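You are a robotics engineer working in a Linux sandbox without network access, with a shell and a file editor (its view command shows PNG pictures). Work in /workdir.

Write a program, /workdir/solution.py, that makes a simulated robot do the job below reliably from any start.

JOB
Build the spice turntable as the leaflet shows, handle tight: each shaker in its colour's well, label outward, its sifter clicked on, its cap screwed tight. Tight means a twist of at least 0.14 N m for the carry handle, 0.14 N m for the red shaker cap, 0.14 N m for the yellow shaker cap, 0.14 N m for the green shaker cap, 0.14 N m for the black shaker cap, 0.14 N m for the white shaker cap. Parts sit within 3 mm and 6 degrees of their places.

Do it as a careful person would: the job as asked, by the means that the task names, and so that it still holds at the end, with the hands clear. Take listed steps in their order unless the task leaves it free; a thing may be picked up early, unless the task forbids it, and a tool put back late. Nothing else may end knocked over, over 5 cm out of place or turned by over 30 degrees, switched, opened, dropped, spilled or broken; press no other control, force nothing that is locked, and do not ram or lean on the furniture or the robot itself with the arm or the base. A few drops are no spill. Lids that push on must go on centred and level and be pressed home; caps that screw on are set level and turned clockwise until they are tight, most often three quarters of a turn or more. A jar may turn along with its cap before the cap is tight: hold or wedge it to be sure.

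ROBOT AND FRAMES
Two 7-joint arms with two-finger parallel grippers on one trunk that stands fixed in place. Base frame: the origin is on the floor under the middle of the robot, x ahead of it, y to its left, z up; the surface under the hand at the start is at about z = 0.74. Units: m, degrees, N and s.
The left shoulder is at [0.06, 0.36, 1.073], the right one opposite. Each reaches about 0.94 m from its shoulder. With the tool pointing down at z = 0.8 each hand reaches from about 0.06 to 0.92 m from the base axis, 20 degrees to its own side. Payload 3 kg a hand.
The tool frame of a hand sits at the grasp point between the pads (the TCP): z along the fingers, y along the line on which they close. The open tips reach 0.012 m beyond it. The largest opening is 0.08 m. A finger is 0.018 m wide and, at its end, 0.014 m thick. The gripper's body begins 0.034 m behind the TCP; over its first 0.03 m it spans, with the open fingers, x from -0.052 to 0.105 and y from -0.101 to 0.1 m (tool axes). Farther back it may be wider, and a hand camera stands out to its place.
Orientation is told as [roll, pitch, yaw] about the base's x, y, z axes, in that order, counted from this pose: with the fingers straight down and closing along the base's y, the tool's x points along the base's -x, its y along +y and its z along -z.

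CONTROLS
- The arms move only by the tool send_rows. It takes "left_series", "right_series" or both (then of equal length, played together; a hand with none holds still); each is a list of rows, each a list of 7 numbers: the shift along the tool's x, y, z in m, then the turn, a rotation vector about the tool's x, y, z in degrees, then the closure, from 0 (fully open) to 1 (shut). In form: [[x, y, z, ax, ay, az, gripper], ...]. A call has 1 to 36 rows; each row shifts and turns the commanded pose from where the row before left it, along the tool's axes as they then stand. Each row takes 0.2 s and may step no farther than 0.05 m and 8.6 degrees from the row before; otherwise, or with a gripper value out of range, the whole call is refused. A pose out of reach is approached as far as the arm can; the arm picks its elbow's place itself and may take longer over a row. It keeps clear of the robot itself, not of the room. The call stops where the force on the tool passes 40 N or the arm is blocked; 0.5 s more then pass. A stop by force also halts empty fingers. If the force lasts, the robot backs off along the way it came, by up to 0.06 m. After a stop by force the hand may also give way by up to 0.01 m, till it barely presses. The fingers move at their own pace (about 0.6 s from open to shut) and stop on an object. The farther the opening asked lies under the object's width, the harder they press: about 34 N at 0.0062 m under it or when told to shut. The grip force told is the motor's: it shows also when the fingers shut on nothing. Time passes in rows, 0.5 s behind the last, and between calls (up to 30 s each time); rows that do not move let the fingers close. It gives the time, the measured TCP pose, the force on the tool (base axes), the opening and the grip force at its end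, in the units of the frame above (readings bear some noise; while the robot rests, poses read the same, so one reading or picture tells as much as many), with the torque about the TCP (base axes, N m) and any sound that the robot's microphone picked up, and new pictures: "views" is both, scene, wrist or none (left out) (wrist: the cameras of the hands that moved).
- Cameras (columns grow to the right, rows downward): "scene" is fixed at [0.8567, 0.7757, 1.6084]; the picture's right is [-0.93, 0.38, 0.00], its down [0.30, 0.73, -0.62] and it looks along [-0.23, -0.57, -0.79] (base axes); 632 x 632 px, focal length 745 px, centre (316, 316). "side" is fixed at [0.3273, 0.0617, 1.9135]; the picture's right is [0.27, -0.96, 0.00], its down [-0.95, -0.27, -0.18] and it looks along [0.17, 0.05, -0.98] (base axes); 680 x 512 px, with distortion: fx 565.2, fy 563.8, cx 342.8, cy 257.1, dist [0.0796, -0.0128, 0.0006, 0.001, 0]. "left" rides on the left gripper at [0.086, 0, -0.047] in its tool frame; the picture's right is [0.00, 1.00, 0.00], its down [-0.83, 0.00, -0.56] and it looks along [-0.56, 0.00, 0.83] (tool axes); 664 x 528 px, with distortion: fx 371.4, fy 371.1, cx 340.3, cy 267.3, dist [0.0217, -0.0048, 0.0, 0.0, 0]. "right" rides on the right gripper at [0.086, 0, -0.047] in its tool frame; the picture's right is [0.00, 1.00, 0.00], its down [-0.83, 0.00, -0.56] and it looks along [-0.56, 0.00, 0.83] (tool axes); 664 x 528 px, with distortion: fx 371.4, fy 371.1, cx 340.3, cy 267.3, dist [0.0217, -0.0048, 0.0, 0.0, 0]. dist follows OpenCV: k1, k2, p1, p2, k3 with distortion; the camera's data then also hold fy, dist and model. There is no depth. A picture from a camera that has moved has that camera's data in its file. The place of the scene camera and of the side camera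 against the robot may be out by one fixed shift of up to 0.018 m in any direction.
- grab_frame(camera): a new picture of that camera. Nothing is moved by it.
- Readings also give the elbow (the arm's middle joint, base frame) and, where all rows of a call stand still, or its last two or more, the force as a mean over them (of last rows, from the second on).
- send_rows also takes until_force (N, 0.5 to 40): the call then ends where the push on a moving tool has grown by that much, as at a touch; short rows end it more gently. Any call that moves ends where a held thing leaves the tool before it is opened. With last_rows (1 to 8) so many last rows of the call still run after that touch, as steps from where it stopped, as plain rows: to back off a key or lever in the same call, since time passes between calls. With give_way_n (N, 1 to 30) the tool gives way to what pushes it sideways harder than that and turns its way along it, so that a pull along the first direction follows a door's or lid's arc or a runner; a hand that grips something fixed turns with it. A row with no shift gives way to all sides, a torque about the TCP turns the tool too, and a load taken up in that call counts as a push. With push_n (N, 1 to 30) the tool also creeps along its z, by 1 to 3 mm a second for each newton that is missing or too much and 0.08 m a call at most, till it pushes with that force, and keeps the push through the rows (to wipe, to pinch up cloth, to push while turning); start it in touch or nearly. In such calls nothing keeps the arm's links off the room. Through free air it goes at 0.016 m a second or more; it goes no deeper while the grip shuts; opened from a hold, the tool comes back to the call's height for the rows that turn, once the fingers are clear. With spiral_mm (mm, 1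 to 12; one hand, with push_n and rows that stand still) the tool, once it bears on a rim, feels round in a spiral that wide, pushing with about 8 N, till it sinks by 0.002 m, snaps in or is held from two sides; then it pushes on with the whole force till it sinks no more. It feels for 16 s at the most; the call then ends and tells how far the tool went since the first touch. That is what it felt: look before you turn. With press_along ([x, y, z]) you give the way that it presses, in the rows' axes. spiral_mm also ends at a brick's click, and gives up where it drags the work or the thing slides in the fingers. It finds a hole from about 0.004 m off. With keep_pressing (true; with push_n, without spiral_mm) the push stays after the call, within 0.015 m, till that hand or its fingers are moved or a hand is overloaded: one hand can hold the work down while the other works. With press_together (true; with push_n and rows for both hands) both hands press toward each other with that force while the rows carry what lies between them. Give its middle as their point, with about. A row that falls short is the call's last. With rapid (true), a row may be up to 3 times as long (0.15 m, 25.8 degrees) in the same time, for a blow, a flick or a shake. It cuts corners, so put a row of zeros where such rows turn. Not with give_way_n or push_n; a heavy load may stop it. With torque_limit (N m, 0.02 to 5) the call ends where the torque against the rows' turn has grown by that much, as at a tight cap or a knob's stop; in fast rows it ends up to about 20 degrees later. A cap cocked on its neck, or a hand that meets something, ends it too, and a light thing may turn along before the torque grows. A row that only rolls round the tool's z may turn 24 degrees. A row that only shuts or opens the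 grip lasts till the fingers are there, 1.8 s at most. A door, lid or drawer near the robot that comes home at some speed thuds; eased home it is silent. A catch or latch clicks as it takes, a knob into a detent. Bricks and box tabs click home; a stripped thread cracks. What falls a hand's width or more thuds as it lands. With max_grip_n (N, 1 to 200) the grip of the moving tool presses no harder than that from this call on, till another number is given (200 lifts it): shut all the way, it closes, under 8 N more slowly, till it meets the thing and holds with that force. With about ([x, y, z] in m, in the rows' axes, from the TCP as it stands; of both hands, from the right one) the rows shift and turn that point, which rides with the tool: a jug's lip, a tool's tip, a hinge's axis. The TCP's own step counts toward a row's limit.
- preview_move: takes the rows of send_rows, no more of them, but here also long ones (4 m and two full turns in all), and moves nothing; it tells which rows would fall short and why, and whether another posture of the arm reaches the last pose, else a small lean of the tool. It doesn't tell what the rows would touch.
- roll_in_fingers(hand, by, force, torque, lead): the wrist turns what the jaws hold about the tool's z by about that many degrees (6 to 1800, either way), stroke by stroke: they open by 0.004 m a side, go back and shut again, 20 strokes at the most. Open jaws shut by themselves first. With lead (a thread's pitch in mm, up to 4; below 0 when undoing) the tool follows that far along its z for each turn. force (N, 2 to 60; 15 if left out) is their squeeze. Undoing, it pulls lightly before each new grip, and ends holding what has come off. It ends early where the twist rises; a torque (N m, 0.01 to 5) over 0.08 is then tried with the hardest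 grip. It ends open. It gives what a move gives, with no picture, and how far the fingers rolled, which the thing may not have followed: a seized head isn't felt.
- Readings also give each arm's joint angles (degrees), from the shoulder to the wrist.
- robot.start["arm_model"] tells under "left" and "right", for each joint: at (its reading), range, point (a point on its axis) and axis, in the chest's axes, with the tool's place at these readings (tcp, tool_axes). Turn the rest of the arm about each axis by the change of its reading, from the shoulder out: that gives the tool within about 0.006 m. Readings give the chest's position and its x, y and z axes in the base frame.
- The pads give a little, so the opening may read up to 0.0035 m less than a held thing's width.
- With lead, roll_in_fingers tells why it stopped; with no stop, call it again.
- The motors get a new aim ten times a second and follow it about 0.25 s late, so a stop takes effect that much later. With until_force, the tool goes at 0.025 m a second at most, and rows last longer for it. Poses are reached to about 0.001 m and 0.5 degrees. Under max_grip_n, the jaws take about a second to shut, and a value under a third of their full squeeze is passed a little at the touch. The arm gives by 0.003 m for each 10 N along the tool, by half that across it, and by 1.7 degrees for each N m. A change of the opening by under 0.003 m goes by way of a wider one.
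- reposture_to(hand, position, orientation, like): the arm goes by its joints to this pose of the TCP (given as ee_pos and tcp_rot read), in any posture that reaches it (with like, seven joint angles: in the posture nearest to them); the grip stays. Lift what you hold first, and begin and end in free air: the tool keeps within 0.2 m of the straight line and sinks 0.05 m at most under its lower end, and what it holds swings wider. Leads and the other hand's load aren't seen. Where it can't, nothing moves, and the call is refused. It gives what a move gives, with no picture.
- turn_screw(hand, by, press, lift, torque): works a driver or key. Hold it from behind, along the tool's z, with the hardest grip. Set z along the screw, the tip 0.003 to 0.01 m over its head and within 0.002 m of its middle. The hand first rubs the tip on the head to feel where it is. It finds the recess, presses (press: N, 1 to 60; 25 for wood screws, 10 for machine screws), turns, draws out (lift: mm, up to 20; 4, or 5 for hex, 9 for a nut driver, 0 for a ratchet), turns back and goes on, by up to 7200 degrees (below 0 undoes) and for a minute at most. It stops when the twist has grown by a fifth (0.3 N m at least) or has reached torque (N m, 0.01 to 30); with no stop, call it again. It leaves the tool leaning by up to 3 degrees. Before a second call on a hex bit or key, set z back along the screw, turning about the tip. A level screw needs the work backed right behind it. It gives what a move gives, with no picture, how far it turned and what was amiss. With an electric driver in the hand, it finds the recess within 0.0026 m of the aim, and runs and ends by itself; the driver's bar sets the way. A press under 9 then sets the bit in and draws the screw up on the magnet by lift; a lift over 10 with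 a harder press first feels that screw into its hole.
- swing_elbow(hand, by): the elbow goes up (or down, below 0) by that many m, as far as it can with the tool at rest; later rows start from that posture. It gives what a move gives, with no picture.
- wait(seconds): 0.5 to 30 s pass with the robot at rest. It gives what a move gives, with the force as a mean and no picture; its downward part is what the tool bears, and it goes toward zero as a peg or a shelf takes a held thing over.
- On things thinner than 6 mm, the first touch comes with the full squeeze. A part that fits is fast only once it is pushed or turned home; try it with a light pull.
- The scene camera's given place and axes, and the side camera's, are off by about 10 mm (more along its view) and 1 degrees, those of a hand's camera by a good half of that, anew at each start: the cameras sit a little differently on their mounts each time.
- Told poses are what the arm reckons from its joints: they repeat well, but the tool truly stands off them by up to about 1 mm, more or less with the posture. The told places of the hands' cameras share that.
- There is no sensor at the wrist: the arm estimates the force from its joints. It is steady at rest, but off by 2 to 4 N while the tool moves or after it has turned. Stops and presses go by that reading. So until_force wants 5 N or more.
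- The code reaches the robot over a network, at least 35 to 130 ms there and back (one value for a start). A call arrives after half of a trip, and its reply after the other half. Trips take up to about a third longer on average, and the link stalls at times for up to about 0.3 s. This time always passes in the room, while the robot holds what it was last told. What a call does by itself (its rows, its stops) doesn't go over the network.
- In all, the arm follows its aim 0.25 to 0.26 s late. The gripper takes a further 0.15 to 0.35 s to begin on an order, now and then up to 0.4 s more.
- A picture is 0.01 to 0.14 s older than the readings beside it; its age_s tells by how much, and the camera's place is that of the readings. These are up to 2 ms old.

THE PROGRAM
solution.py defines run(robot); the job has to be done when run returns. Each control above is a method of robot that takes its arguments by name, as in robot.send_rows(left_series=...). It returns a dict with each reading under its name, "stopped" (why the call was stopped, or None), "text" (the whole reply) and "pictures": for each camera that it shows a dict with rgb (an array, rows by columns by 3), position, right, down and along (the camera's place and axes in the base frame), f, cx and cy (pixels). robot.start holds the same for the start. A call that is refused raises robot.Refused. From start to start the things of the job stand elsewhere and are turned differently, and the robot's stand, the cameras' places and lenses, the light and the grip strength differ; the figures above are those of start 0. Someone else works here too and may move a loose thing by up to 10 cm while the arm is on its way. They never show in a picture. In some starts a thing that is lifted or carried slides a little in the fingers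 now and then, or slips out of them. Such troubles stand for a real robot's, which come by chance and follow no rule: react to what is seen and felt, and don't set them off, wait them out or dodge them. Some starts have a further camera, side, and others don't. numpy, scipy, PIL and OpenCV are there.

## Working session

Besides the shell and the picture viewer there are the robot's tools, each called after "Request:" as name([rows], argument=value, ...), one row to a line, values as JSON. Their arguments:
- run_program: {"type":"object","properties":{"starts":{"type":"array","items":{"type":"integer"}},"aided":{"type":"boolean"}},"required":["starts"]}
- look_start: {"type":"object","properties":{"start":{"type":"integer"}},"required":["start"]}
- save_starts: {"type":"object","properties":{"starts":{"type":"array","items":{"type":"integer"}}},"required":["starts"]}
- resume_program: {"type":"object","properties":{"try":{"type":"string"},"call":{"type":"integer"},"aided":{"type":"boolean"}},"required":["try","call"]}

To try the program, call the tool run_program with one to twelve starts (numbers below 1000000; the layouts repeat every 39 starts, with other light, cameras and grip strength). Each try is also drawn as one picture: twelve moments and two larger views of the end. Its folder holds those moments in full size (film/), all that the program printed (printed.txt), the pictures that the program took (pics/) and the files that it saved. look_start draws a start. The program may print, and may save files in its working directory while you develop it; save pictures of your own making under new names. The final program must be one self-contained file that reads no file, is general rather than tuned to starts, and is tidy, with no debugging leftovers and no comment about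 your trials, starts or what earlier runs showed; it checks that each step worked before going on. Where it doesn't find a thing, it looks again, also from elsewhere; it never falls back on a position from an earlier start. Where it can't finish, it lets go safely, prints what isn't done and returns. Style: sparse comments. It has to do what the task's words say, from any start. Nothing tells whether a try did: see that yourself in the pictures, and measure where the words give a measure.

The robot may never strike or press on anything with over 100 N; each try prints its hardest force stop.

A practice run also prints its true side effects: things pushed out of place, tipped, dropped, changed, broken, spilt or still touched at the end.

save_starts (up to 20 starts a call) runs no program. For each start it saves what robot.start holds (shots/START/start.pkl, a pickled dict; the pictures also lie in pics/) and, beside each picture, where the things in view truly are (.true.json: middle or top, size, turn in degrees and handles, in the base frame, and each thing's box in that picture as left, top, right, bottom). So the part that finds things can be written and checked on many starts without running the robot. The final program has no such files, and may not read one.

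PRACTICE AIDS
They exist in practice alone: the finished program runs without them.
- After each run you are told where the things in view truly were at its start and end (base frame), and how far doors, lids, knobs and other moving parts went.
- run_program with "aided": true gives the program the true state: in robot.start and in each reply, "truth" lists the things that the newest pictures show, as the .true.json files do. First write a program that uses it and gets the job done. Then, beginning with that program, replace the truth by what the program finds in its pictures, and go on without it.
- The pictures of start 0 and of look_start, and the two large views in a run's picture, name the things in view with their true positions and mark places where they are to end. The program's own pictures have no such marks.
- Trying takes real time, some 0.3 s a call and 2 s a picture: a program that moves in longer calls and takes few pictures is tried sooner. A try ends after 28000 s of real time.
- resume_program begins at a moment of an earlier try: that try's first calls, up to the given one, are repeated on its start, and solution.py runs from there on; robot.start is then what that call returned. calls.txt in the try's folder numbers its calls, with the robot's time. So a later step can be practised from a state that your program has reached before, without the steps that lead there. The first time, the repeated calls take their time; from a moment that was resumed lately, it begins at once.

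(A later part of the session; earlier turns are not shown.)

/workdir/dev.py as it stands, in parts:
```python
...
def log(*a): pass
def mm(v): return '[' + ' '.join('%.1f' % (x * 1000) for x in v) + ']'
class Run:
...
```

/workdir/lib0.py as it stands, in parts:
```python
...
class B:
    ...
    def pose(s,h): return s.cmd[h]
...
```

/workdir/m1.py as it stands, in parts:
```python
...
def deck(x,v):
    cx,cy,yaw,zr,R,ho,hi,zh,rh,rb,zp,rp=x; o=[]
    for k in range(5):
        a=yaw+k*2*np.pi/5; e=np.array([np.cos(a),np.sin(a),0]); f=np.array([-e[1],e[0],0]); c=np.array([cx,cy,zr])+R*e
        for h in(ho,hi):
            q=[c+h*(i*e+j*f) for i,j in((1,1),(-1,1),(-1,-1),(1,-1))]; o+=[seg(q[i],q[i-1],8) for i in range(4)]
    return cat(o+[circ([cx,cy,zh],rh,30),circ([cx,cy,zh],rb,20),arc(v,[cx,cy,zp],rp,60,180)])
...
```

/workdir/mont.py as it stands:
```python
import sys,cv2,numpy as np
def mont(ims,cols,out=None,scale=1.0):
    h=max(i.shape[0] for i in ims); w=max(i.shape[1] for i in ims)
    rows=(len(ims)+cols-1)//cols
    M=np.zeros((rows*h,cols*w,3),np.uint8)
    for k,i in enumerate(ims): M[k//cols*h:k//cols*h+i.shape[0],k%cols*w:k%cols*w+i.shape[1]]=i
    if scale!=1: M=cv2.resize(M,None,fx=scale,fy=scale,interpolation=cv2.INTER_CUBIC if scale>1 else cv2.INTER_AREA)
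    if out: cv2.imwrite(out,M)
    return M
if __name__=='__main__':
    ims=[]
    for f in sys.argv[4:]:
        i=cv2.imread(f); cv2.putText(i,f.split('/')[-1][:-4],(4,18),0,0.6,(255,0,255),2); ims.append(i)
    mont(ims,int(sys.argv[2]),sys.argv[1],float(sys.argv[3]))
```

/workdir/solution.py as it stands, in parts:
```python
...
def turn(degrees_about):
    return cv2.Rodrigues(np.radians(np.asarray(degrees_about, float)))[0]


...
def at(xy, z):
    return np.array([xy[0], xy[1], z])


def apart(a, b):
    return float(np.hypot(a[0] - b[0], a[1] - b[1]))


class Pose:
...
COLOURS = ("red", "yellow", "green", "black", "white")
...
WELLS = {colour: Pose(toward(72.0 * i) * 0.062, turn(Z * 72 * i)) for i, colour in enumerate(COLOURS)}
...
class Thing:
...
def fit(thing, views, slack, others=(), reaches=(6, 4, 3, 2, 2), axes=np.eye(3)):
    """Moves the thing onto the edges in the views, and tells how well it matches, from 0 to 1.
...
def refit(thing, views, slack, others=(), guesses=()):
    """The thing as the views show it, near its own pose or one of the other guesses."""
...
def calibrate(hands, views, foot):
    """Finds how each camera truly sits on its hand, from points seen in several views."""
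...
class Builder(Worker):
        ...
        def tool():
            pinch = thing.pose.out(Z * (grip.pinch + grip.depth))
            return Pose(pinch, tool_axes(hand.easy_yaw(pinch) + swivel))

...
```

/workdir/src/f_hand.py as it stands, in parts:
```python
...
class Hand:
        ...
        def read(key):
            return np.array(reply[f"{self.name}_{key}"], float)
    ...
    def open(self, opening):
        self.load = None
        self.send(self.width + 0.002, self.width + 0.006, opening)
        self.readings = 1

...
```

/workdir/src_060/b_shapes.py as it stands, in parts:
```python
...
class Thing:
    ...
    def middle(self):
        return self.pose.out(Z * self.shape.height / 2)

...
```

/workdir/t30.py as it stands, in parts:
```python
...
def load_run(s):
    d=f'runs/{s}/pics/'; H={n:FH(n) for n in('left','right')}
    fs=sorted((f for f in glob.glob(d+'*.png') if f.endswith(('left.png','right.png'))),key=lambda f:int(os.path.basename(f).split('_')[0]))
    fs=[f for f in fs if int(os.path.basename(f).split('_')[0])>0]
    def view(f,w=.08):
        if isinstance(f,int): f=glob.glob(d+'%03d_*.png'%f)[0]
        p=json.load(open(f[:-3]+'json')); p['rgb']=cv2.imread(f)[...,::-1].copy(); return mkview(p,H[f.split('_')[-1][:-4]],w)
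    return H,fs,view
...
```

Request:
run_program(starts=[975,977,978,980,981,993,996,998,1002,1010])

```text
start 975: the program ran to its end; ended at 1138 s after 995 calls; force stops 0; side effects: none; picture: runs/061_start975/film.png
truly, at the start (base frame, m): turntable foot middle [0.69, 0.12, 0.784], turned -90.0 degrees; bearing ring middle [0.706, 0.27, 0.756], turned 61.0 degrees; turntable deck middle [0.668, 0.475, 0.766], turned -122.0 degrees; chili shaker middle [0.46, 0.032, 0.781], turned 119.0 degrees; mustard shaker middle [0.744, -0.063, 0.793], turned -4.0 degrees; dill shaker middle [0.455, -0.238, 0.785], turned -54.0 degrees; pepper shaker middle [0.594, 0.286, 0.793], turned -28.0 degrees; garlic shaker middle [0.462, 0.207, 0.781], turned 112.0 degrees; red sifter middle [0.406, 0.095, 0.744], turned 83.0 degrees; red shaker cap middle [0.563, 0.051, 0.762], turned -168.0 degrees; yellow sifter middle [0.335, -0.006, 0.744], turned -1.0 degrees; yellow shaker cap middle [0.625, -0.275, 0.757], turned -149.0 degrees; green sifter middle [0.665, -0.013, 0.756], turned -28.0 degrees; green shaker cap middle [0.769, -0.293, 0.75], turned 42.0 degrees; black sifter middle [0.693, -0.224, 0.756], turned -90.0 degrees; black shaker cap middle [0.602, -0.179, 0.762], turned -23.0 degrees
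truly, at the end (base frame, m): turntable foot middle [0.69, 0.121, 0.784], turned -90.0 degrees; bearing ring middle [0.69, 0.121, 0.774], turned 59.0 degrees; turntable deck middle [0.69, 0.122, 0.793], turned -158.0 degrees; chili shaker middle [0.666, 0.179, 0.827], turned -160.0 degrees; mustard shaker middle [0.628, 0.117, 0.827], turned -88.0 degrees; dill shaker middle [0.675, 0.061, 0.827], turned -16.0 degrees; pepper shaker middle [0.743, 0.089, 0.827], turned 56.0 degrees; garlic shaker middle [0.737, 0.162, 0.827], turned 129.0 degrees; red sifter middle [0.666, 0.179, 0.867], turned 100.0 degrees; red shaker cap middle [0.666, 0.179, 0.864], turned 13.0 degrees; yellow sifter middle [0.628, 0.117, 0.867], turned 32.0 degrees; yellow shaker cap middle [0.628, 0.117, 0.864], turned 179.0 degrees; green sifter middle [0.675, 0.061, 0.867], turned -55.0 degrees; green shaker cap middle [0.675, 0.061, 0.864], turned 59.0 degrees; black sifter middle [0.743, 0.089, 0.867], turned -26.0 degrees; black shaker cap middle [0.743, 0.089, 0.864], turned -60.0 degrees
Setback: the yellow shaker slipped
Setback: the green cap was not where it should be
The turntable is built.

start 977: the program ran to its end; ended at 1222 s after 1039 calls; force stops 0; side effects: none; picture: runs/061_start977/film.png
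truly, at the start (base frame, m): turntable foot middle [0.658, 0.157, 0.784], turned -179.0 degrees; bearing ring middle [0.74, 0.305, 0.756], turned -90.0 degrees; turntable deck middle [0.705, 0.534, 0.766], turned 30.0 degrees; chili shaker middle [0.419, 0.137, 0.761], turned -52.0 degrees; mustard shaker middle [0.517, 0.37, 0.793], turned 25.0 degrees; dill shaker middle [0.417, 0.055, 0.761], turned -69.0 degrees; pepper shaker middle [0.679, 0.029, 0.793], turned -107.0 degrees; garlic shaker middle [0.501, -0.238, 0.781], turned -79.0 degrees; red sifter middle [0.834, -0.131, 0.744], turned 128.0 degrees; red shaker cap middle [0.459, -0.104, 0.75], turned 45.0 degrees; yellow sifter middle [0.348, 0.151, 0.744], turned 65.0 degrees; yellow shaker cap middle [0.717, -0.246, 0.75], turned 178.0 degrees; green sifter middle [0.548, -0.095, 0.756], turned 34.0 degrees; green shaker cap middle [0.662, -0.172, 0.762], turned 10.0 degrees; black sifter middle [0.613, 0.01, 0.756], turned -24.0 degrees; black shaker cap middle [0.642, -0.094, 0.762], turned 163.0 degrees
truly, at the end (base frame, m): turntable foot middle [0.648, 0.167, 0.784], turned 171.0 degrees; bearing ring middle [0.648, 0.167, 0.774], turned -117.0 degrees; turntable deck middle [0.648, 0.167, 0.793], turned -28.0 degrees; chili shaker middle [0.619, 0.113, 0.827], turned -30.0 degrees; mustard shaker middle [0.691, 0.123, 0.827], turned 42.0 degrees; dill shaker middle [0.704, 0.195, 0.827], turned 115.0 degrees; pepper shaker middle [0.639, 0.229, 0.827], turned -174.0 degrees; garlic shaker middle [0.587, 0.178, 0.827], turned -102.0 degrees; red sifter middle [0.619, 0.113, 0.867], turned 173.0 degrees; red shaker cap middle [0.619, 0.113, 0.864], turned 89.0 degrees; yellow sifter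 middle [0.691, 0.123, 0.867], turned 51.0 degrees; yellow shaker cap middle [0.691, 0.123, 0.864], turned 135.0 degrees; green sifter middle [0.704, 0.195, 0.867], turned 34.0 degrees; green shaker cap middle [0.704, 0.195, 0.864], turned -28.0 degrees; black sifter middle [0.639, 0.229, 0.867], turned -53.0 degrees; black shaker cap middle [0.639, 0.229, 0.864], turned 104.0 degrees
Setback: the deck is not where it was
The turntable is built.

start 978: the program ran to its end; ended at 1208 s after 967 calls; force stops 0; side effects: none; picture: runs/061_start978/film.png
truly, at the start (base frame, m): turntable foot middle [0.69, 0.22, 0.784], turned -90.0 degrees; bearing ring middle [0.74, 0.355, 0.756], turned -90.0 degrees; turntable deck middle [0.685, 0.498, 0.766], turned -90.0 degrees; chili shaker middle [0.417, 0.41, 0.761], turned -120.0 degrees; mustard shaker middle [0.545, 0.15, 0.793], turned -148.0 degrees; dill shaker middle [0.659, -0.216, 0.781], turned -175.0 degrees; pepper shaker middle [0.444, 0.292, 0.781], turned -25.0 degrees; garlic shaker middle [0.651, -0.057, 0.793], turned 119.0 degrees; red sifter middle [0.883, -0.157, 0.744], turned 151.0 degrees; red shaker cap middle [0.782, -0.037, 0.762], turned -55.0 degrees; yellow sifter middle [0.509, 0.259, 0.756], turned -170.0 degrees; yellow shaker cap middle [0.754, -0.181, 0.75], turned 179.0 degrees; green sifter middle [0.624, 0.031, 0.756], turned -59.0 degrees; green shaker cap middle [0.614, 0.111, 0.762], turned 92.0 degrees; black sifter middle [0.428, 0.07, 0.744], turned -64.0 degrees; black shaker cap middle [0.519, -0.173, 0.757], turned -13.0 degrees
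truly, at the end (base frame, m): turntable foot middle [0.691, 0.221, 0.784], turned -91.0 degrees; bearing ring middle [0.691, 0.221, 0.774], turned -92.0 degrees; turntable deck middle [0.691, 0.221, 0.793], turned -137.0 degrees; chili shaker middle [0.649, 0.267, 0.827], turned -139.0 degrees; mustard shaker middle [0.634, 0.195, 0.827], turned -66.0 degrees; dill shaker middle [0.698, 0.16, 0.827], turned 4.0 degrees; pepper shaker middle [0.752, 0.209, 0.827], turned 77.0 degrees; garlic shaker middle [0.721, 0.276, 0.827], turned 148.0 degrees; red sifter middle [0.649, 0.267, 0.867], turned 102.0 degrees; red shaker cap middle [0.649, 0.267, 0.864], turned -119.0 degrees; yellow sifter middle [0.634, 0.195, 0.867], turned 172.0 degrees; yellow shaker cap middle [0.634, 0.195, 0.864], turned 106.0 degrees; green sifter middle [0.698, 0.16, 0.867], turned -65.0 degrees; green shaker cap middle [0.698, 0.16, 0.864], turned 52.0 degrees; black sifter middle [0.752, 0.209, 0.867], turned -40.0 degrees; black shaker cap middle [0.752, 0.209, 0.864], turned -39.0 degrees
The turntable is built.

start 980: the program ran to its end; ended at 1174 s after 997 calls; force stops 0; side effects: none; picture: runs/061_start980/film.png
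truly, at the start (base frame, m): turntable foot middle [0.69, 0.12, 0.784], turned -90.0 degrees; bearing ring middle [0.472, 0.243, 0.752], turned -85.0 degrees; turntable deck middle [0.659, 0.398, 0.766], turned -113.0 degrees; chili shaker middle [0.45, -0.172, 0.781], turned -74.0 degrees; mustard shaker middle [0.491, 0.335, 0.793], turned 110.0 degrees; dill shaker middle [0.414, -0.089, 0.761], turned -169.0 degrees; pepper shaker middle [0.412, 0.001, 0.761], turned 18.0 degrees; garlic shaker middle [0.574, -0.132, 0.793], turned 21.0 degrees; red sifter middle [0.804, -0.236, 0.751], turned -33.0 degrees; red shaker cap middle [0.667, -0.157, 0.762], turned -63.0 degrees; yellow sifter middle [0.759, -0.009, 0.756], turned -68.0 degrees; yellow shaker cap middle [0.555, -0.307, 0.75], turned -111.0 degrees; green sifter middle [0.646, -0.232, 0.756], turned -172.0 degrees; green shaker cap middle [0.766, -0.313, 0.75], turned -25.0 degrees; black sifter middle [0.51, -0.147, 0.756], turned -107.0 degrees; black shaker cap middle [0.703, -0.073, 0.762], turned 90.0 degrees
truly, at the end (base frame, m): turntable foot middle [0.692, 0.12, 0.784], turned -90.0 degrees; bearing ring middle [0.692, 0.119, 0.774], turned 16.0 degrees; turntable deck middle [0.692, 0.12, 0.793], turned -146.0 degrees; chili shaker middle [0.658, 0.172, 0.827], turned -148.0 degrees; mustard shaker middle [0.632, 0.103, 0.827], turned -76.0 degrees; dill shaker middle [0.69, 0.058, 0.827], turned -4.0 degrees; pepper shaker middle [0.75, 0.099, 0.827], turned 68.0 degrees; garlic shaker middle [0.731, 0.169, 0.827], turned 139.0 degrees; red sifter middle [0.658, 0.172, 0.867], turned 61.0 degrees; red shaker cap middle [0.658, 0.172, 0.864], turned -106.0 degrees; yellow sifter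 middle [0.632, 0.103, 0.867], turned 25.0 degrees; yellow shaker cap middle [0.632, 0.103, 0.864], turned -163.0 degrees; green sifter middle [0.69, 0.058, 0.867], turned -140.0 degrees; green shaker cap middle [0.69, 0.058, 0.864], turned -51.0 degrees; black sifter middle [0.75, 0.099, 0.867], turned -80.0 degrees; black shaker cap middle [0.75, 0.099, 0.864], turned 5.0 degrees
The turntable is built.

start 981: the program ran to its end; ended at 1338 s after 1046 calls; force stops 0; side effects: none; picture: runs/061_start981/film.png
truly, at the start (base frame, m): turntable foot middle [0.69, 0.27, 0.784], turned -90.0 degrees; bearing ring middle [0.523, 0.434, 0.756], turned 141.0 degrees; turntable deck middle [0.721, 0.629, 0.766], turned 178.0 degrees; chili shaker middle [0.608, 0.387, 0.793], turned 52.0 degrees; mustard shaker middle [0.413, 0.122, 0.761], turned 97.0 degrees; dill shaker middle [0.608, 0.142, 0.793], turned 51.0 degrees; pepper shaker middle [0.445, 0.215, 0.781], turned 16.0 degrees; garlic shaker middle [0.677, 0.039, 0.793], turned 86.0 degrees; red sifter middle [0.532, 0.244, 0.756], turned -145.0 degrees; red shaker cap middle [0.471, -0.119, 0.75], turned -135.0 degrees; yellow sifter middle [0.536, -0.067, 0.756], turned -39.0 degrees; yellow shaker cap middle [0.654, -0.158, 0.75], turned -116.0 degrees; green sifter middle [0.624, -0.02, 0.756], turned -23.0 degrees; green shaker cap middle [0.685, 0.143, 0.762], turned -62.0 degrees; black sifter middle [0.751, 0.061, 0.756], turned -145.0 degrees; black shaker cap middle [0.811, -0.013, 0.75], turned -123.0 degrees
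truly, at the end (base frame, m): turntable foot middle [0.691, 0.269, 0.784], turned -90.0 degrees; bearing ring middle [0.691, 0.269, 0.774], turned 168.0 degrees; turntable deck middle [0.691, 0.27, 0.793], turned 132.0 degrees; chili shaker middle [0.738, 0.311, 0.827], turned 130.0 degrees; mustard shaker middle [0.666, 0.327, 0.827], turned -158.0 degrees; dill shaker middle [0.629, 0.264, 0.827], turned -87.0 degrees; pepper shaker middle [0.678, 0.209, 0.827], turned -14.0 degrees; garlic shaker middle [0.745, 0.238, 0.827], turned 57.0 degrees; red sifter middle [0.738, 0.311, 0.867], turned 165.0 degrees; red shaker cap middle [0.738, 0.311, 0.864], turned -146.0 degrees; yellow sifter middle [0.666, 0.327, 0.867], turned -16.0 degrees; yellow shaker cap middle [0.666, 0.327, 0.864], turned -167.0 degrees; green sifter middle [0.629, 0.264, 0.867], turned -14.0 degrees; green shaker cap middle [0.629, 0.264, 0.864], turned 122.0 degrees; black sifter middle [0.678, 0.209, 0.867], turned 179.0 degrees; black shaker cap middle [0.678, 0.209, 0.864], turned 123.0 degrees
Setback: the yellow shaker lies the other way round
The turntable is built.

start 993: the program ran to its end; ended at 1371 s after 1046 calls; force stops 0; side effects: none; picture: runs/061_start993/film.png
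truly, at the start (base frame, m): turntable foot middle [0.69, 0.07, 0.784], turned -90.0 degrees; bearing ring middle [0.521, 0.312, 0.756], turned -89.0 degrees; turntable deck middle [0.685, 0.348, 0.766], turned -90.0 degrees; chili shaker middle [0.451, 0.224, 0.781], turned 179.0 degrees; mustard shaker middle [0.496, -0.094, 0.793], turned 72.0 degrees; dill shaker middle [0.419, 0.048, 0.761], turned -110.0 degrees; pepper shaker middle [0.571, 0.195, 0.793], turned 83.0 degrees; garlic shaker middle [0.504, -0.345, 0.781], turned -137.0 degrees; red sifter middle [0.737, -0.185, 0.756], turned -111.0 degrees; red shaker cap middle [0.728, -0.078, 0.762], turned -59.0 degrees; yellow sifter middle [0.483, -0.212, 0.753], turned 171.0 degrees; yellow shaker cap middle [0.685, -0.364, 0.75], turned -69.0 degrees; green sifter middle [0.654, -0.062, 0.756], turned 88.0 degrees; green shaker cap middle [0.605, -0.186, 0.762], turned -113.0 degrees; black sifter middle [0.579, -0.358, 0.744], turned -168.0 degrees; black shaker cap middle [0.833, -0.284, 0.75], turned 161.0 degrees
truly, at the end (base frame, m): turntable foot middle [0.69, 0.07, 0.784], turned -90.0 degrees; bearing ring middle [0.691, 0.07, 0.774], turned -61.0 degrees; turntable deck middle [0.691, 0.07, 0.793], turned -118.0 degrees; chili shaker middle [0.636, 0.099, 0.827], turned -120.0 degrees; mustard shaker middle [0.646, 0.027, 0.827], turned -48.0 degrees; dill shaker middle [0.718, 0.015, 0.827], turned 24.0 degrees; pepper shaker middle [0.752, 0.079, 0.827], turned 96.0 degrees; garlic shaker middle [0.701, 0.131, 0.827], turned 168.0 degrees; red sifter middle [0.636, 0.099, 0.867], turned -171.0 degrees; red shaker cap middle [0.636, 0.099, 0.864], turned -90.0 degrees; yellow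 sifter middle [0.646, 0.027, 0.867], turned -80.0 degrees; yellow shaker cap middle [0.646, 0.027, 0.864], turned -45.0 degrees; green sifter middle [0.718, 0.015, 0.867], turned -151.0 degrees; green shaker cap middle [0.718, 0.015, 0.864], turned -153.0 degrees; black sifter middle [0.752, 0.079, 0.867], turned -79.0 degrees; black shaker cap middle [0.752, 0.079, 0.864], turned -157.0 degrees
The turntable is built.

start 996: the program ran to its end; ended at 1124 s after 899 calls; force stops 0; side effects: none; picture: runs/061_start996/film.png
truly, at the start (base frame, m): turntable foot middle [0.69, 0.12, 0.784], turned -90.0 degrees; bearing ring middle [0.514, 0.313, 0.756], turned -143.0 degrees; turntable deck middle [0.708, 0.492, 0.766], turned 49.0 degrees; chili shaker middle [0.578, -0.154, 0.793], turned 170.0 degrees; mustard shaker middle [0.522, 0.006, 0.793], turned -180.0 degrees; dill shaker middle [0.447, -0.061, 0.781], turned 166.0 degrees; pepper shaker middle [0.45, 0.157, 0.781], turned 123.0 degrees; garlic shaker middle [0.601, -0.296, 0.781], turned -40.0 degrees; red sifter middle [0.934, -0.241, 0.744], turned 41.0 degrees; red shaker cap middle [0.593, -0.002, 0.762], turned 178.0 degrees; yellow sifter middle [0.865, -0.165, 0.744], turned -154.0 degrees; yellow shaker cap middle [0.597, -0.075, 0.762], turned -100.0 degrees; green sifter middle [0.507, -0.174, 0.756], turned -166.0 degrees; green shaker cap middle [0.437, 0.009, 0.75], turned 128.0 degrees; black sifter middle [0.762, -0.104, 0.756], turned -36.0 degrees; black shaker cap middle [0.733, -0.324, 0.75], turned -84.0 degrees
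truly, at the end (base frame, m): turntable foot middle [0.689, 0.121, 0.784], turned -91.0 degrees; bearing ring middle [0.689, 0.121, 0.774], turned -101.0 degrees; turntable deck middle [0.689, 0.121, 0.793], turned 3.0 degrees; chili shaker middle [0.692, 0.059, 0.827], turned 1.0 degrees; mustard shaker middle [0.749, 0.105, 0.827], turned 73.0 degrees; dill shaker middle [0.723, 0.173, 0.827], turned 145.0 degrees; pepper shaker middle [0.65, 0.17, 0.827], turned -144.0 degrees; garlic shaker middle [0.631, 0.099, 0.827], turned -71.0 degrees; red sifter middle [0.692, 0.059, 0.867], turned -17.0 degrees; red shaker cap middle [0.692, 0.059, 0.864], turned -3.0 degrees; yellow sifter middle [0.749, 0.105, 0.867], turned -91.0 degrees; yellow shaker cap middle [0.749, 0.105, 0.864], turned -137.0 degrees; green sifter middle [0.723, 0.173, 0.867], turned -150.0 degrees; green shaker cap middle [0.723, 0.173, 0.864], turned 50.0 degrees; black sifter middle [0.65, 0.17, 0.867], turned 25.0 degrees; black shaker cap middle [0.65, 0.17, 0.864], turned -128.0 degrees
The turntable is built.

start 998: the program ran to its end; ended at 1265 s after 1086 calls; force stops 0; side effects: none; picture: runs/061_start998/film.png
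truly, at the start (base frame, m): turntable foot middle [0.69, 0.12, 0.784], turned -90.0 degrees; bearing ring middle [0.721, 0.246, 0.756], turned -64.0 degrees; turntable deck middle [0.642, 0.441, 0.766], turned -22.0 degrees; chili shaker middle [0.654, 0.005, 0.793], turned -18.0 degrees; mustard shaker middle [0.414, 0.2, 0.761], turned 112.0 degrees; dill shaker middle [0.553, -0.182, 0.793], turned 61.0 degrees; pepper shaker middle [0.539, 0.188, 0.793], turned -73.0 degrees; garlic shaker middle [0.445, 0.043, 0.781], turned 84.0 degrees; red sifter middle [0.765, -0.077, 0.756], turned -123.0 degrees; red shaker cap middle [0.813, -0.242, 0.75], turned -27.0 degrees; yellow sifter middle [0.75, -0.004, 0.756], turned 3.0 degrees; yellow shaker cap middle [0.84, -0.148, 0.75], turned -98.0 degrees; green sifter middle [0.585, -0.305, 0.744], turned 20.0 degrees; green shaker cap middle [0.565, -0.09, 0.762], turned 99.0 degrees; black sifter middle [0.647, -0.068, 0.756], turned 29.0 degrees; black shaker cap middle [0.744, -0.288, 0.75], turned 151.0 degrees
truly, at the end (base frame, m): turntable foot middle [0.69, 0.119, 0.784], turned -90.0 degrees; bearing ring middle [0.69, 0.119, 0.774], turned -50.0 degrees; turntable deck middle [0.69, 0.12, 0.793], turned -57.0 degrees; chili shaker middle [0.638, 0.086, 0.827], turned -59.0 degrees; mustard shaker middle [0.706, 0.06, 0.827], turned 13.0 degrees; dill shaker middle [0.752, 0.116, 0.827], turned 85.0 degrees; pepper shaker middle [0.712, 0.177, 0.827], turned 157.0 degrees; garlic shaker middle [0.641, 0.159, 0.827], turned -131.0 degrees; red sifter middle [0.638, 0.086, 0.867], turned 178.0 degrees; red shaker cap middle [0.638, 0.086, 0.864], turned -12.0 degrees; yellow sifter middle [0.706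, 0.06, 0.867], turned 77.0 degrees; yellow shaker cap middle [0.706, 0.06, 0.864], turned -110.0 degrees; green shaker cap middle [0.752, 0.116, 0.864], turned 61.0 degrees; black sifter middle [0.712, 0.177, 0.867], turned 16.0 degrees; black shaker cap middle [0.712, 0.177, 0.864], turned 85.0 degrees; white sifter middle [0.641, 0.159, 0.867], turned -65.0 degrees
Setback: the left hand cannot get there
Setback: the handle slipped
The turntable is built.

start 1002: the program ran to its end; ended at 1354 s after 1121 calls; force stops 0; side effects: none; picture: runs/061_start1002/film.png
truly, at the start (base frame, m): turntable foot middle [0.79, 0.07, 0.784], turned -90.0 degrees; bearing ring middle [0.84, 0.205, 0.756], turned -90.0 degrees; turntable deck middle [0.73, 0.363, 0.766], turned 171.0 degrees; chili shaker middle [0.832, -0.089, 0.793], turned 22.0 degrees; mustard shaker middle [0.614, 0.126, 0.793], turned 53.0 degrees; dill shaker middle [0.517, -0.3, 0.761], turned -174.0 degrees; pepper shaker middle [0.544, 0.168, 0.781], turned 83.0 degrees; garlic shaker middle [0.512, -0.18, 0.761], turned -67.0 degrees; red sifter middle [0.539, -0.084, 0.744], turned 75.0 degrees; red shaker cap middle [0.919, -0.224, 0.75], turned 99.0 degrees; yellow sifter middle [0.707, -0.095, 0.756], turned -43.0 degrees; yellow shaker cap middle [0.675, -0.182, 0.762], turned 121.0 degrees; green sifter middle [0.674, 0.009, 0.756], turned -9.0 degrees; green shaker cap middle [0.832, -0.161, 0.762], turned 59.0 degrees; black sifter middle [0.694, -0.378, 0.744], turned -78.0 degrees; black shaker cap middle [0.833, -0.27, 0.762], turned 138.0 degrees
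truly, at the end (base frame, m): turntable foot middle [0.789, 0.069, 0.784], turned -90.0 degrees; bearing ring middle [0.789, 0.069, 0.774], turned -80.0 degrees; turntable deck middle [0.788, 0.069, 0.793], turned 15.0 degrees; chili shaker middle [0.803, 0.009, 0.827], turned 14.0 degrees; mustard shaker middle [0.85, 0.065, 0.827], turned 86.0 degrees; dill shaker middle [0.811, 0.127, 0.827], turned 157.0 degrees; pepper shaker middle [0.74, 0.109, 0.827], turned -132.0 degrees; garlic shaker middle [0.736, 0.036, 0.827], turned -60.0 degrees; red sifter middle [0.803, 0.009, 0.867], turned -103.0 degrees; red shaker cap middle [0.803, 0.009, 0.864], turned 70.0 degrees; yellow sifter middle [0.85, 0.065, 0.867], turned 62.0 degrees; yellow shaker cap middle [0.85, 0.065, 0.864], turned -115.0 degrees; green sifter middle [0.811, 0.127, 0.867], turned 24.0 degrees; green shaker cap middle [0.811, 0.127, 0.864], turned 68.0 degrees; black sifter middle [0.74, 0.109, 0.867], turned -31.0 degrees; black shaker cap middle [0.74, 0.109, 0.864], turned 123.0 degrees
The turntable is built.

start 1010: the program ran to its end; ended at 1445 s after 1155 calls; force stops 0; side effects: none; picture: runs/061_start1010/film.png
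truly, at the start (base frame, m): turntable foot middle [0.69, 0.17, 0.784], turned -90.0 degrees; bearing ring middle [0.771, 0.489, 0.756], turned 83.0 degrees; turntable deck middle [0.553, 0.43, 0.766], turned -84.0 degrees; chili shaker middle [0.423, -0.168, 0.761], turned -1.0 degrees; mustard shaker middle [0.44, -0.104, 0.781], turned -177.0 degrees; dill shaker middle [0.418, 0.196, 0.761], turned -83.0 degrees; pepper shaker middle [0.709, 0.329, 0.793], turned -154.0 degrees; garlic shaker middle [0.577, -0.069, 0.793], turned 165.0 degrees; red sifter middle [0.463, -0.25, 0.744], turned 162.0 degrees; red shaker cap middle [0.829, -0.103, 0.75], turned 82.0 degrees; yellow sifter middle [0.642, -0.01, 0.756], turned 96.0 degrees; yellow shaker cap middle [0.603, -0.147, 0.762], turned -15.0 degrees; green sifter middle [0.496, -0.102, 0.756], turned 71.0 degrees; green shaker cap middle [0.744, -0.103, 0.762], turned 168.0 degrees; black sifter middle [0.576, 0.033, 0.756], turned 78.0 degrees; black shaker cap middle [0.656, -0.249, 0.75], turned -169.0 degrees
truly, at the end (base frame, m): turntable foot middle [0.676, 0.087, 0.784], turned -92.0 degrees; bearing ring middle [0.676, 0.087, 0.774], turned 66.0 degrees; turntable deck middle [0.676, 0.088, 0.793], turned -133.0 degrees; chili shaker middle [0.63, 0.13, 0.827], turned -135.0 degrees; mustard shaker middle [0.622, 0.058, 0.827], turned -62.0 degrees; dill shaker middle [0.688, 0.027, 0.827], turned 9.0 degrees; pepper shaker middle [0.738, 0.081, 0.827], turned 82.0 degrees; garlic shaker middle [0.702, 0.144, 0.827], turned 153.0 degrees; red sifter middle [0.63, 0.13, 0.867], turned -167.0 degrees; red shaker cap middle [0.63, 0.13, 0.864], turned -173.0 degrees; yellow sifter middle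 [0.622, 0.058, 0.867], turned 83.0 degrees; yellow shaker cap middle [0.622, 0.058, 0.864], turned -65.0 degrees; green sifter middle [0.688, 0.027, 0.867], turned 86.0 degrees; green shaker cap middle [0.688, 0.027, 0.864], turned 135.0 degrees; black sifter middle [0.738, 0.081, 0.867], turned 123.0 degrees; black shaker cap middle [0.738, 0.081, 0.864], turned 133.0 degrees
Setback: the foot was moved while it was measured
Setback: the deck slipped
Setback: the red shaker slipped
The turntable is built.
```

```bash
cd /workdir; cp solution.py solution_061.py; cp -r src src_061; cat > t31.py <<'E'
from t30 import *
from multiprocessing import Pool
T={975:((.69,.12),(.69,.122),-158),977:((.658,.157),(.648,.167),-28),978:((.69,.22),(.691,.221),-137),980:((.69,.12),(.692,.12),-146),981:((.69,.27),(.691,.27),132),993:((.69,.07),(.691,.07),-118),996:((.69,.12),(.689,.121),3),998:((.69,.12),(.69,.12),-57),1002:((.79,.07),(.788,.069),15),1010:((.676,.087),(.676,.088),-133)}
def one(s):
    f0,xy,yaw=T[s]; H,fs,view=load_run(f'061_start{s}'); k=30*(s==1010)
    calibrate(list(H.values()),[view(f) for f in fs[k:k+28]],Thing('foot',Pose(at(f0,.752))))
    V=[view(f,.046) for f in fs[-3:]]; deck=Pose(at(xy,.779),turn(Z*(yaw-90)))
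    K=[Thing('cap',deck@Pose(Z*.007)@WELLS[c]@Pose(Z*.069),c) for c in COLOURS]+[Thing('handle',deck@Pose(Z*.028))]
    seen=[refit(t,V,(3,3,4,.02,.02,3),[o for o in K if o is not t]) for t in K]; ref=np.mean([t.pose.p[2] for t in seen[:4]])
    im=np.hstack([cv2.resize(cv2.imread(f)[0:440,110:570],(345,330),interpolation=cv2.INTER_AREA) for f in fs[-2:]]); cv2.putText(im,str(s),(5,22),0,.8,(0,255,255),2)
    return '%d caps vs mean %s  handle vs tight %.1f mm, off centre %.1f mm'%(s,mm([t.pose.p[2]-ref for t in seen[:5]]),1000*(seen[5].pose.p[2]-ref+.048),1000*apart(seen[5].pose.p,np.mean([t.pose.p for t in seen[:5]],0))),im
with Pool(4) as p: R=p.map(one,T)
print('\n'.join(r[0] for r in R)); cv2.imwrite('v/end061.png',np.vstack([np.hstack([r[1] for r in R[i:i+2]]) for i in range(0,10,2)]))
E
timeout 500 python3 t31.py; cmp solution.py runs/061_start975/solution.py && echo same; grep -nE "open\(|pickle|truth|import " solution.py
```

```text
975 caps vs mean [0.1 0.6 -0.2 -0.4 0.1]  handle vs tight 2.1 mm, off centre 0.6 mm
977 caps vs mean [-0.1 -0.1 0.0 0.2 -0.1]  handle vs tight 2.3 mm, off centre 0.8 mm
978 caps vs mean [0.1 0.4 -0.0 -0.4 0.1]  handle vs tight 2.1 mm, off centre 0.5 mm
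980 caps vs mean [-0.1 0.2 0.4 -0.4 0.0]  handle vs tight 2.3 mm, off centre 0.6 mm
981 caps vs mean [-0.1 0.3 -0.1 -0.2 -0.1]  handle vs tight 2.0 mm, off centre 0.9 mm
993 caps vs mean [0.0 0.1 0.0 -0.2 -0.0]  handle vs tight 2.2 mm, off centre 0.7 mm
996 caps vs mean [-0.0 -0.3 0.3 0.0 0.3]  handle vs tight 2.2 mm, off centre 0.5 mm
998 caps vs mean [0.2 -0.2 -0.2 0.2 0.3]  handle vs tight 2.3 mm, off centre 0.5 mm
1002 caps vs mean [-0.2 -0.0 -0.1 0.3 0.2]  handle vs tight 2.1 mm, off centre 0.6 mm
1010 caps vs mean [0.1 0.1 -0.1 -0.1 -0.1]  handle vs tight 1.8 mm, off centre 0.7 mm
same
2:import re
3:from collections import namedtuple
4:from contextlib import suppress
5:from functools import cache, cached_property
6:from itertools import combinations, islice, permutations, product
7:from operator import attrgetter, itemgetter
9:import cv2
10:import numpy as np
11:from scipy.optimize import least_squares
12:from scipy.spatial.transform import Rotation
957:    def open(self, opening):
1427:                hand.open(hand.width + 0.013)
1504:        giver.open(grip.width + 0.024)
1853:                hand.open(min(hand.width + 0.012, FULL_OPENING))
```

```bash
cd /workdir; cat > t32.py <<'E'
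from dev import *
n=0
for d in sorted(glob.glob('runs/0[3-5]*_start*'),reverse=True):
    if not os.path.exists(d+'/views.pkl') or 'is built' not in open(d+'/printed.txt').read(): continue
    R=Run(os.path.basename(d)); cs=sorted(R.v); tr=R.v[cs[-1]]['truth']; h=tr.get('handle')
    if not h or h['centre'][2]<.85: continue
    V=[R.view(c) for c in cs[-3:]]; deck=Pose(at(tr['deck']['centre'],.779),turn(Z*(tr['deck']['yaw']-90)))
    K=[Thing('cap',deck@Pose(Z*.007)@WELLS[c]@Pose(Z*.069),c) for c in COLOURS]+[Thing('handle',deck@Pose(Z*.028))]
    seen=[refit(t,V,(3,3,4,.02,.02,3),[o for o in K if o is not t]) for t in K]; ref=np.mean([t.pose.p[2] for t in seen[:4]])
    print(d,'true handle',h['centre'],h.get('size'),'measured vs nominal %.1f'%(1000*(seen[5].pose.p[2]-ref+.048)),'cap middle %.4f handle middle %.4f'%(seen[0].middle[2],seen[5].middle[2]))
    if n<2: print(''.join([l[:120].rstrip()+'\n' for l in open(d+'/log.txt').read().split('pick handle')[-1].split('\n') if 'stroke' in l]))
    n+=1
    if n>5: break
E
timeout 400 python3 t32.py
```

```text
runs/039_start2 true handle [0.66, 0.159, 0.864] [0.032, 0.032, 0.112] measured vs nominal 2.4 cap middle 0.8642 handle middle 0.8647
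920 1119   stroke to -135 turned 258 twist 0.00 True ([0.659, 0.158, 0.868], -72.0, 0, None, -21.0)
926 1136   stroke to -135 turned 528 twist 0.00 True ([0.659, 0.158, 0.867], 18.0, 0, None, -21.0)
932 1153   stroke to -135 turned 798 twist 0.00 True ([0.659, 0.158, 0.866], 107.0, 0, None, -21.0)
938 1173   stroke to -136 turned 1068 twist 0.00 True ([0.659, 0.158, 0.865], -163.0, 0, None, -21.0)
944 1190   stroke to -135 turned 1339 twist 0.00 True ([0.659, 0.158, 0.865], -74.0, 0, None, -21.0)
950 1201   stroke to 63 turned 1410 twist 0.00 True ([0.659, 0.158, 0.864], -145.0, 0, None, -21.0)
```

View /workdir/v/end061.png

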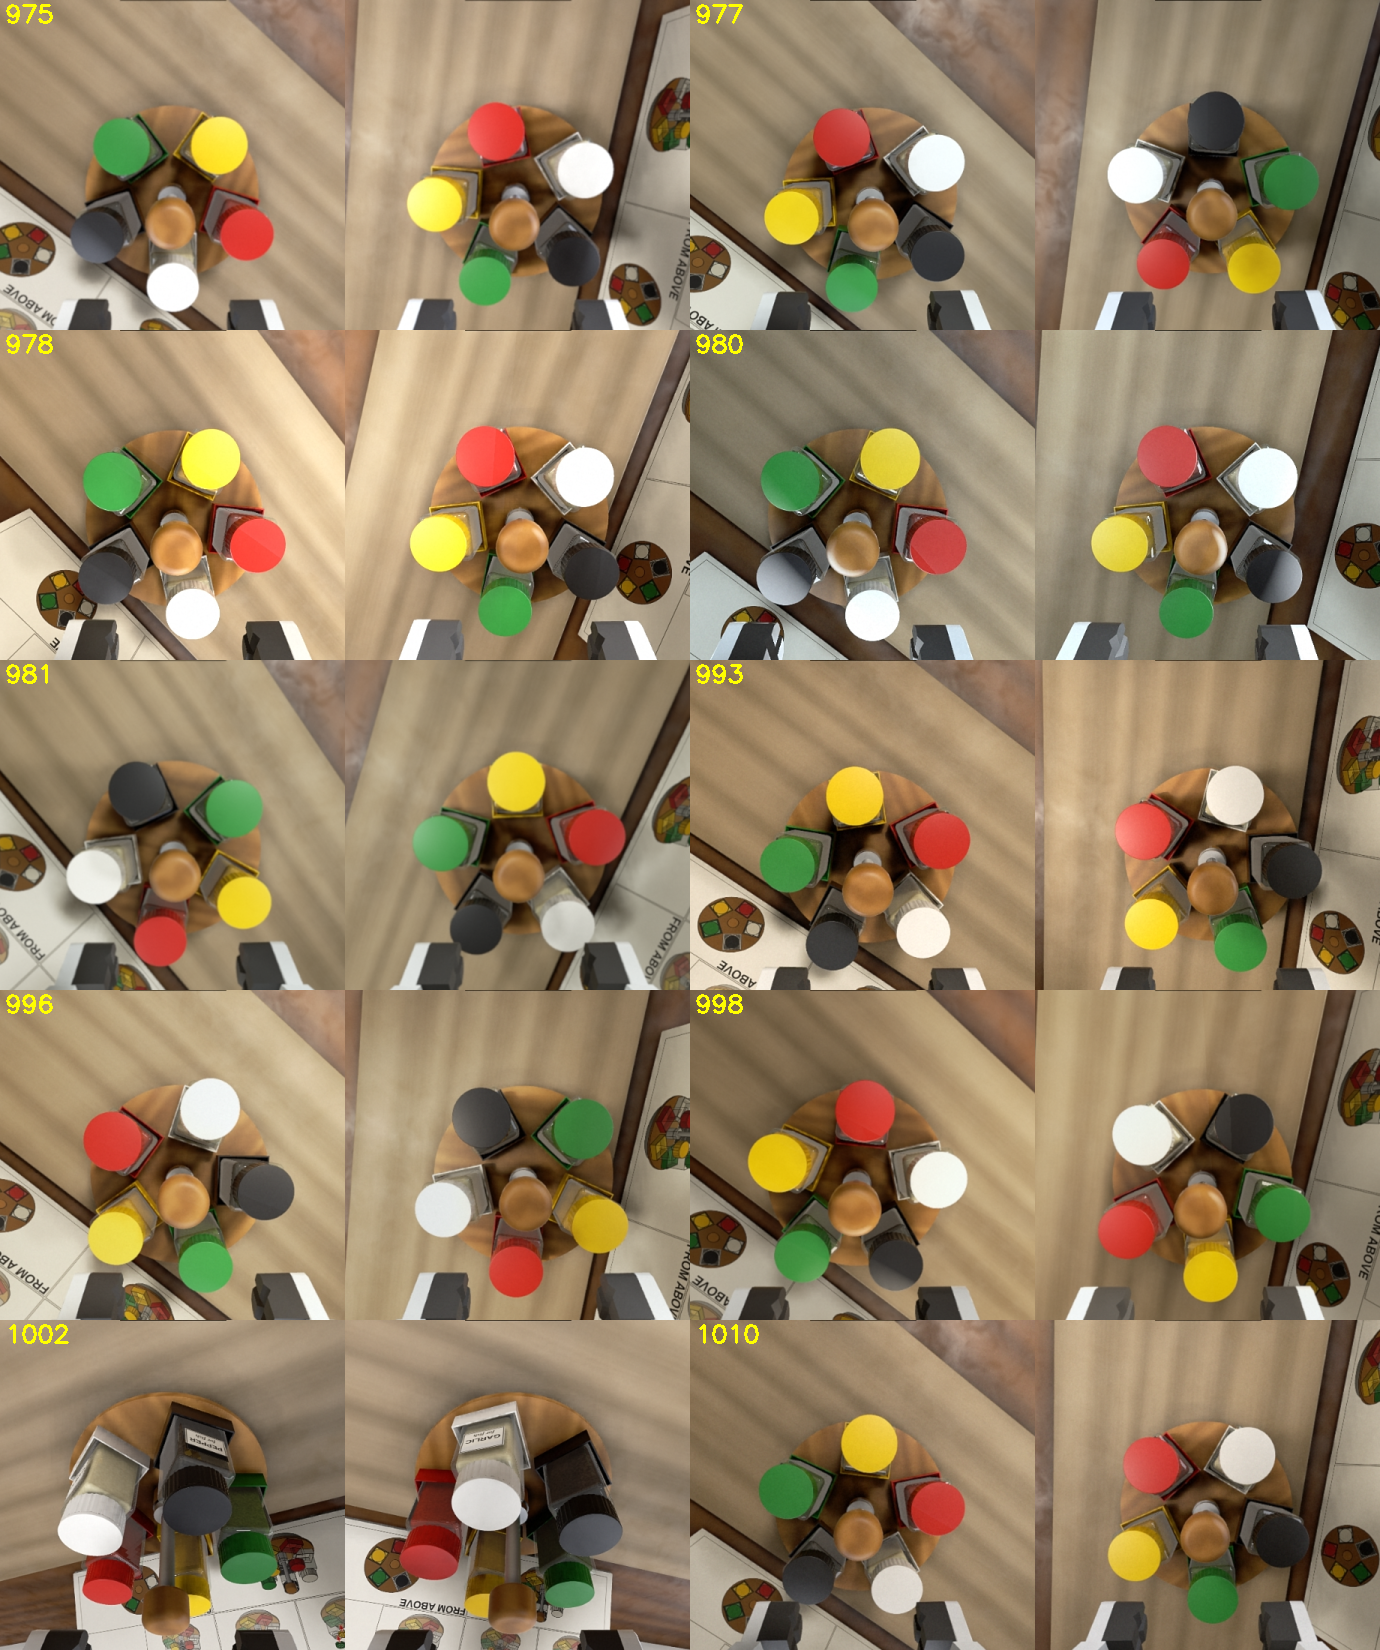

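View /workdir/runs/061_start977/film.png

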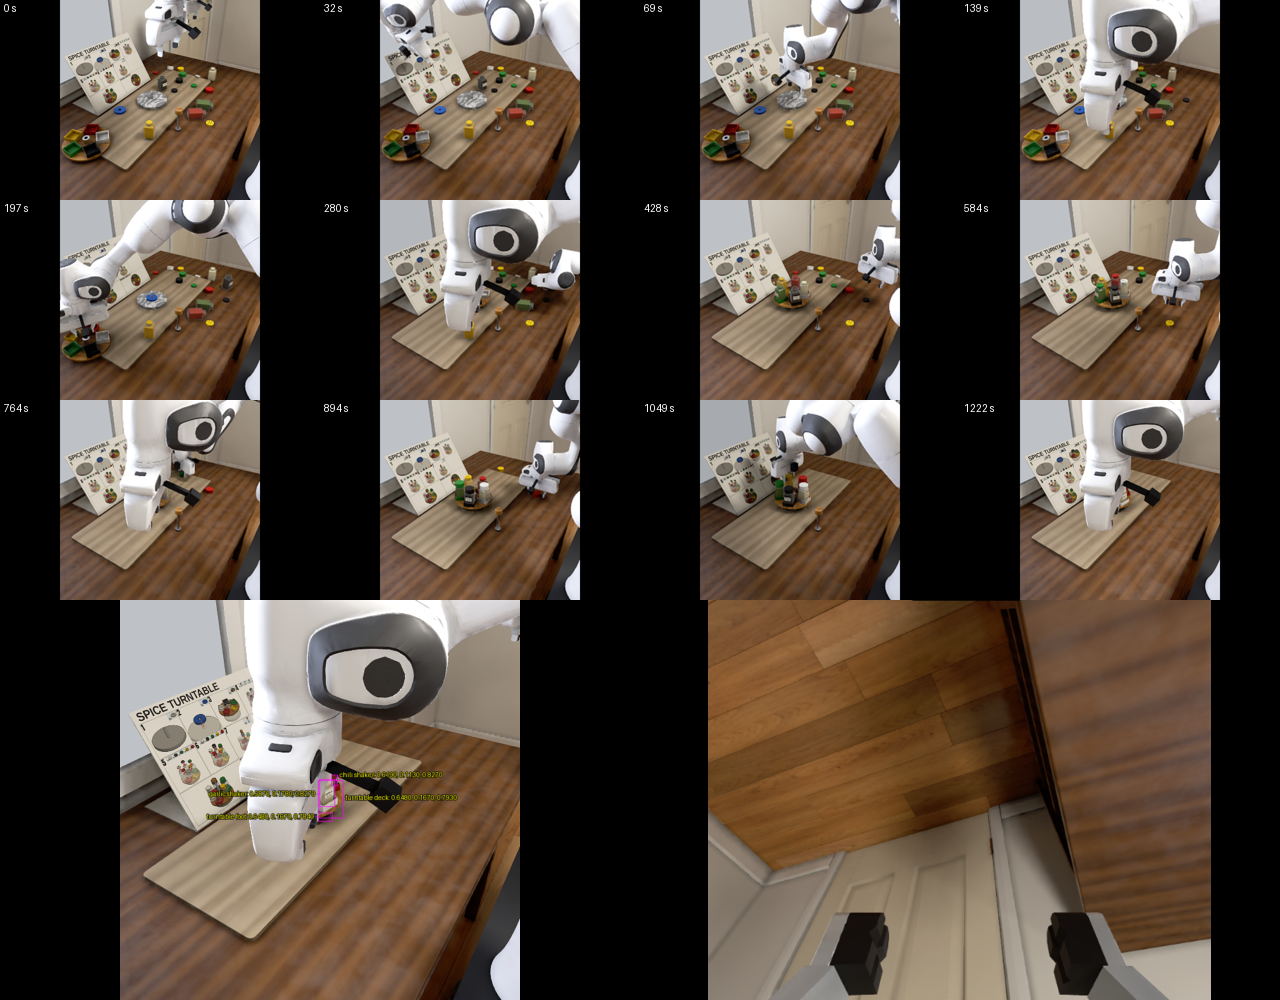

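```bash
cd /workdir; cat > t33.py <<'E'
from t30 import *
H,fs,view=load_run('061_start977'); calibrate(list(H.values()),[view(f) for f in fs[:28]],Thing('foot',Pose((.658,.157,.752))))
ts=[l.split()[:2] for l in open('runs/061_start977/calls.txt') if 'grab' in l]; fs=fs[-len(ts):]; last=None
for f,t in list(zip(fs,ts))[110:]:
    v=view(f,.05)
    if apart(v.tool.p,(.65,.16))>.13: continue
    r=max((fit(Thing('rim',Pose((.658-.01*a,.157+.01*a,.779))),[v],(4,4,.1,.01,.01,1)) for a in (0,.5,1)),key=attrgetter('match'))
    if r.match>.25: print(t[0],t[1],mm(r.pose.p[:2]),round(r.match,2),'z%.3f'%v.tool.p[2],end=' | ')
E
timeout 300 python3 t33.py | fold -w 220; echo; cmp solution.py solution_061.py && echo final unchanged
```

```text
475 495.4 [658.7 156.5] 0.39 z0.941 | 478 496.7 [659.1 155.6] 0.43 z0.907 | 484 503.5 [658.9 156.0] 0.48 z0.877 | 486 504.5 [658.9 155.8] 0.42 z0.926 | 501 517.4 [658.2 155.7] 0.35 z0.941 | 504 518.6 [658.8 155.7] 0.44 z
0.908 | 510 525.2 [659.0 155.8] 0.44 z0.876 | 512 526.5 [658.6 155.7] 0.47 z0.925 | 555 572.4 [658.5 156.4] 0.48 z0.941 | 558 573.7 [658.1 156.4] 0.3 z0.907 | 566 581.8 [658.2 156.7] 0.38 z0.926 | 581 594.5 [658.2 156.6]
 0.41 z0.942 | 584 595.8 [658.1 156.7] 0.29 z0.907 | 592 603.5 [657.9 157.8] 0.36 z0.925 | 610 620.4 [659.0 156.0] 0.29 z0.914 | 618 635.6 [659.6 155.8] 0.3 z0.873 | 619 635.7 [659.7 155.8] 0.3 z0.873 | 632 659.8 [658.4 
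155.1] 0.41 z0.870 | 634 661.0 [658.4 155.0] 0.56 z0.870 | 678 709.1 [658.7 155.7] 0.39 z0.947 | 681 710.4 [658.8 155.7] 0.48 z0.912 | 749 798.4 [658.9 155.0] 0.45 z0.948 | 752 799.7 [659.0 155.4] 0.38 z0.914 | 760 815.0
 [658.5 155.9] 0.55 z0.873 | 761 815.0 [658.5 155.9] 0.55 z0.873 | 767 830.0 [657.8 155.2] 0.52 z0.869 | 768 830.1 [657.8 155.3] 0.53 z0.869 | 774 838.4 [657.8 155.6] 0.58 z0.870 | 776 839.6 [657.8 155.6] 0.59 z0.870 | 8
08 879.6 [655.8 158.6] 0.25 z0.962 | 861 958.6 [651.7 162.5] 0.27 z0.869 | 915 1019.3 [651.8 160.1] 0.32 z0.946 | 978 1112.8 [647.8 166.7] 0.27 z0.913 | 984 1128.5 [647.7 166.4] 0.28 z0.913 | 996 1160.2 [647.8 166.5] 0.2
7 z0.911 | 1002 1170.7 [648.6 166.3] 0.28 z0.911 | 1009 1180.1 [648.2 166.1] 0.26 z0.911 | 1023 1198.2 [648.1 166.2] 0.27 z0.909 | 1029 1204.7 [648.6 166.1] 0.45 z0.997 | 1032 1206.4 [648.2 166.2] 0.36 z1.001 | 1035 1208
.9 [648.2 166.7] 0.37 z1.002 | 
final unchanged
```

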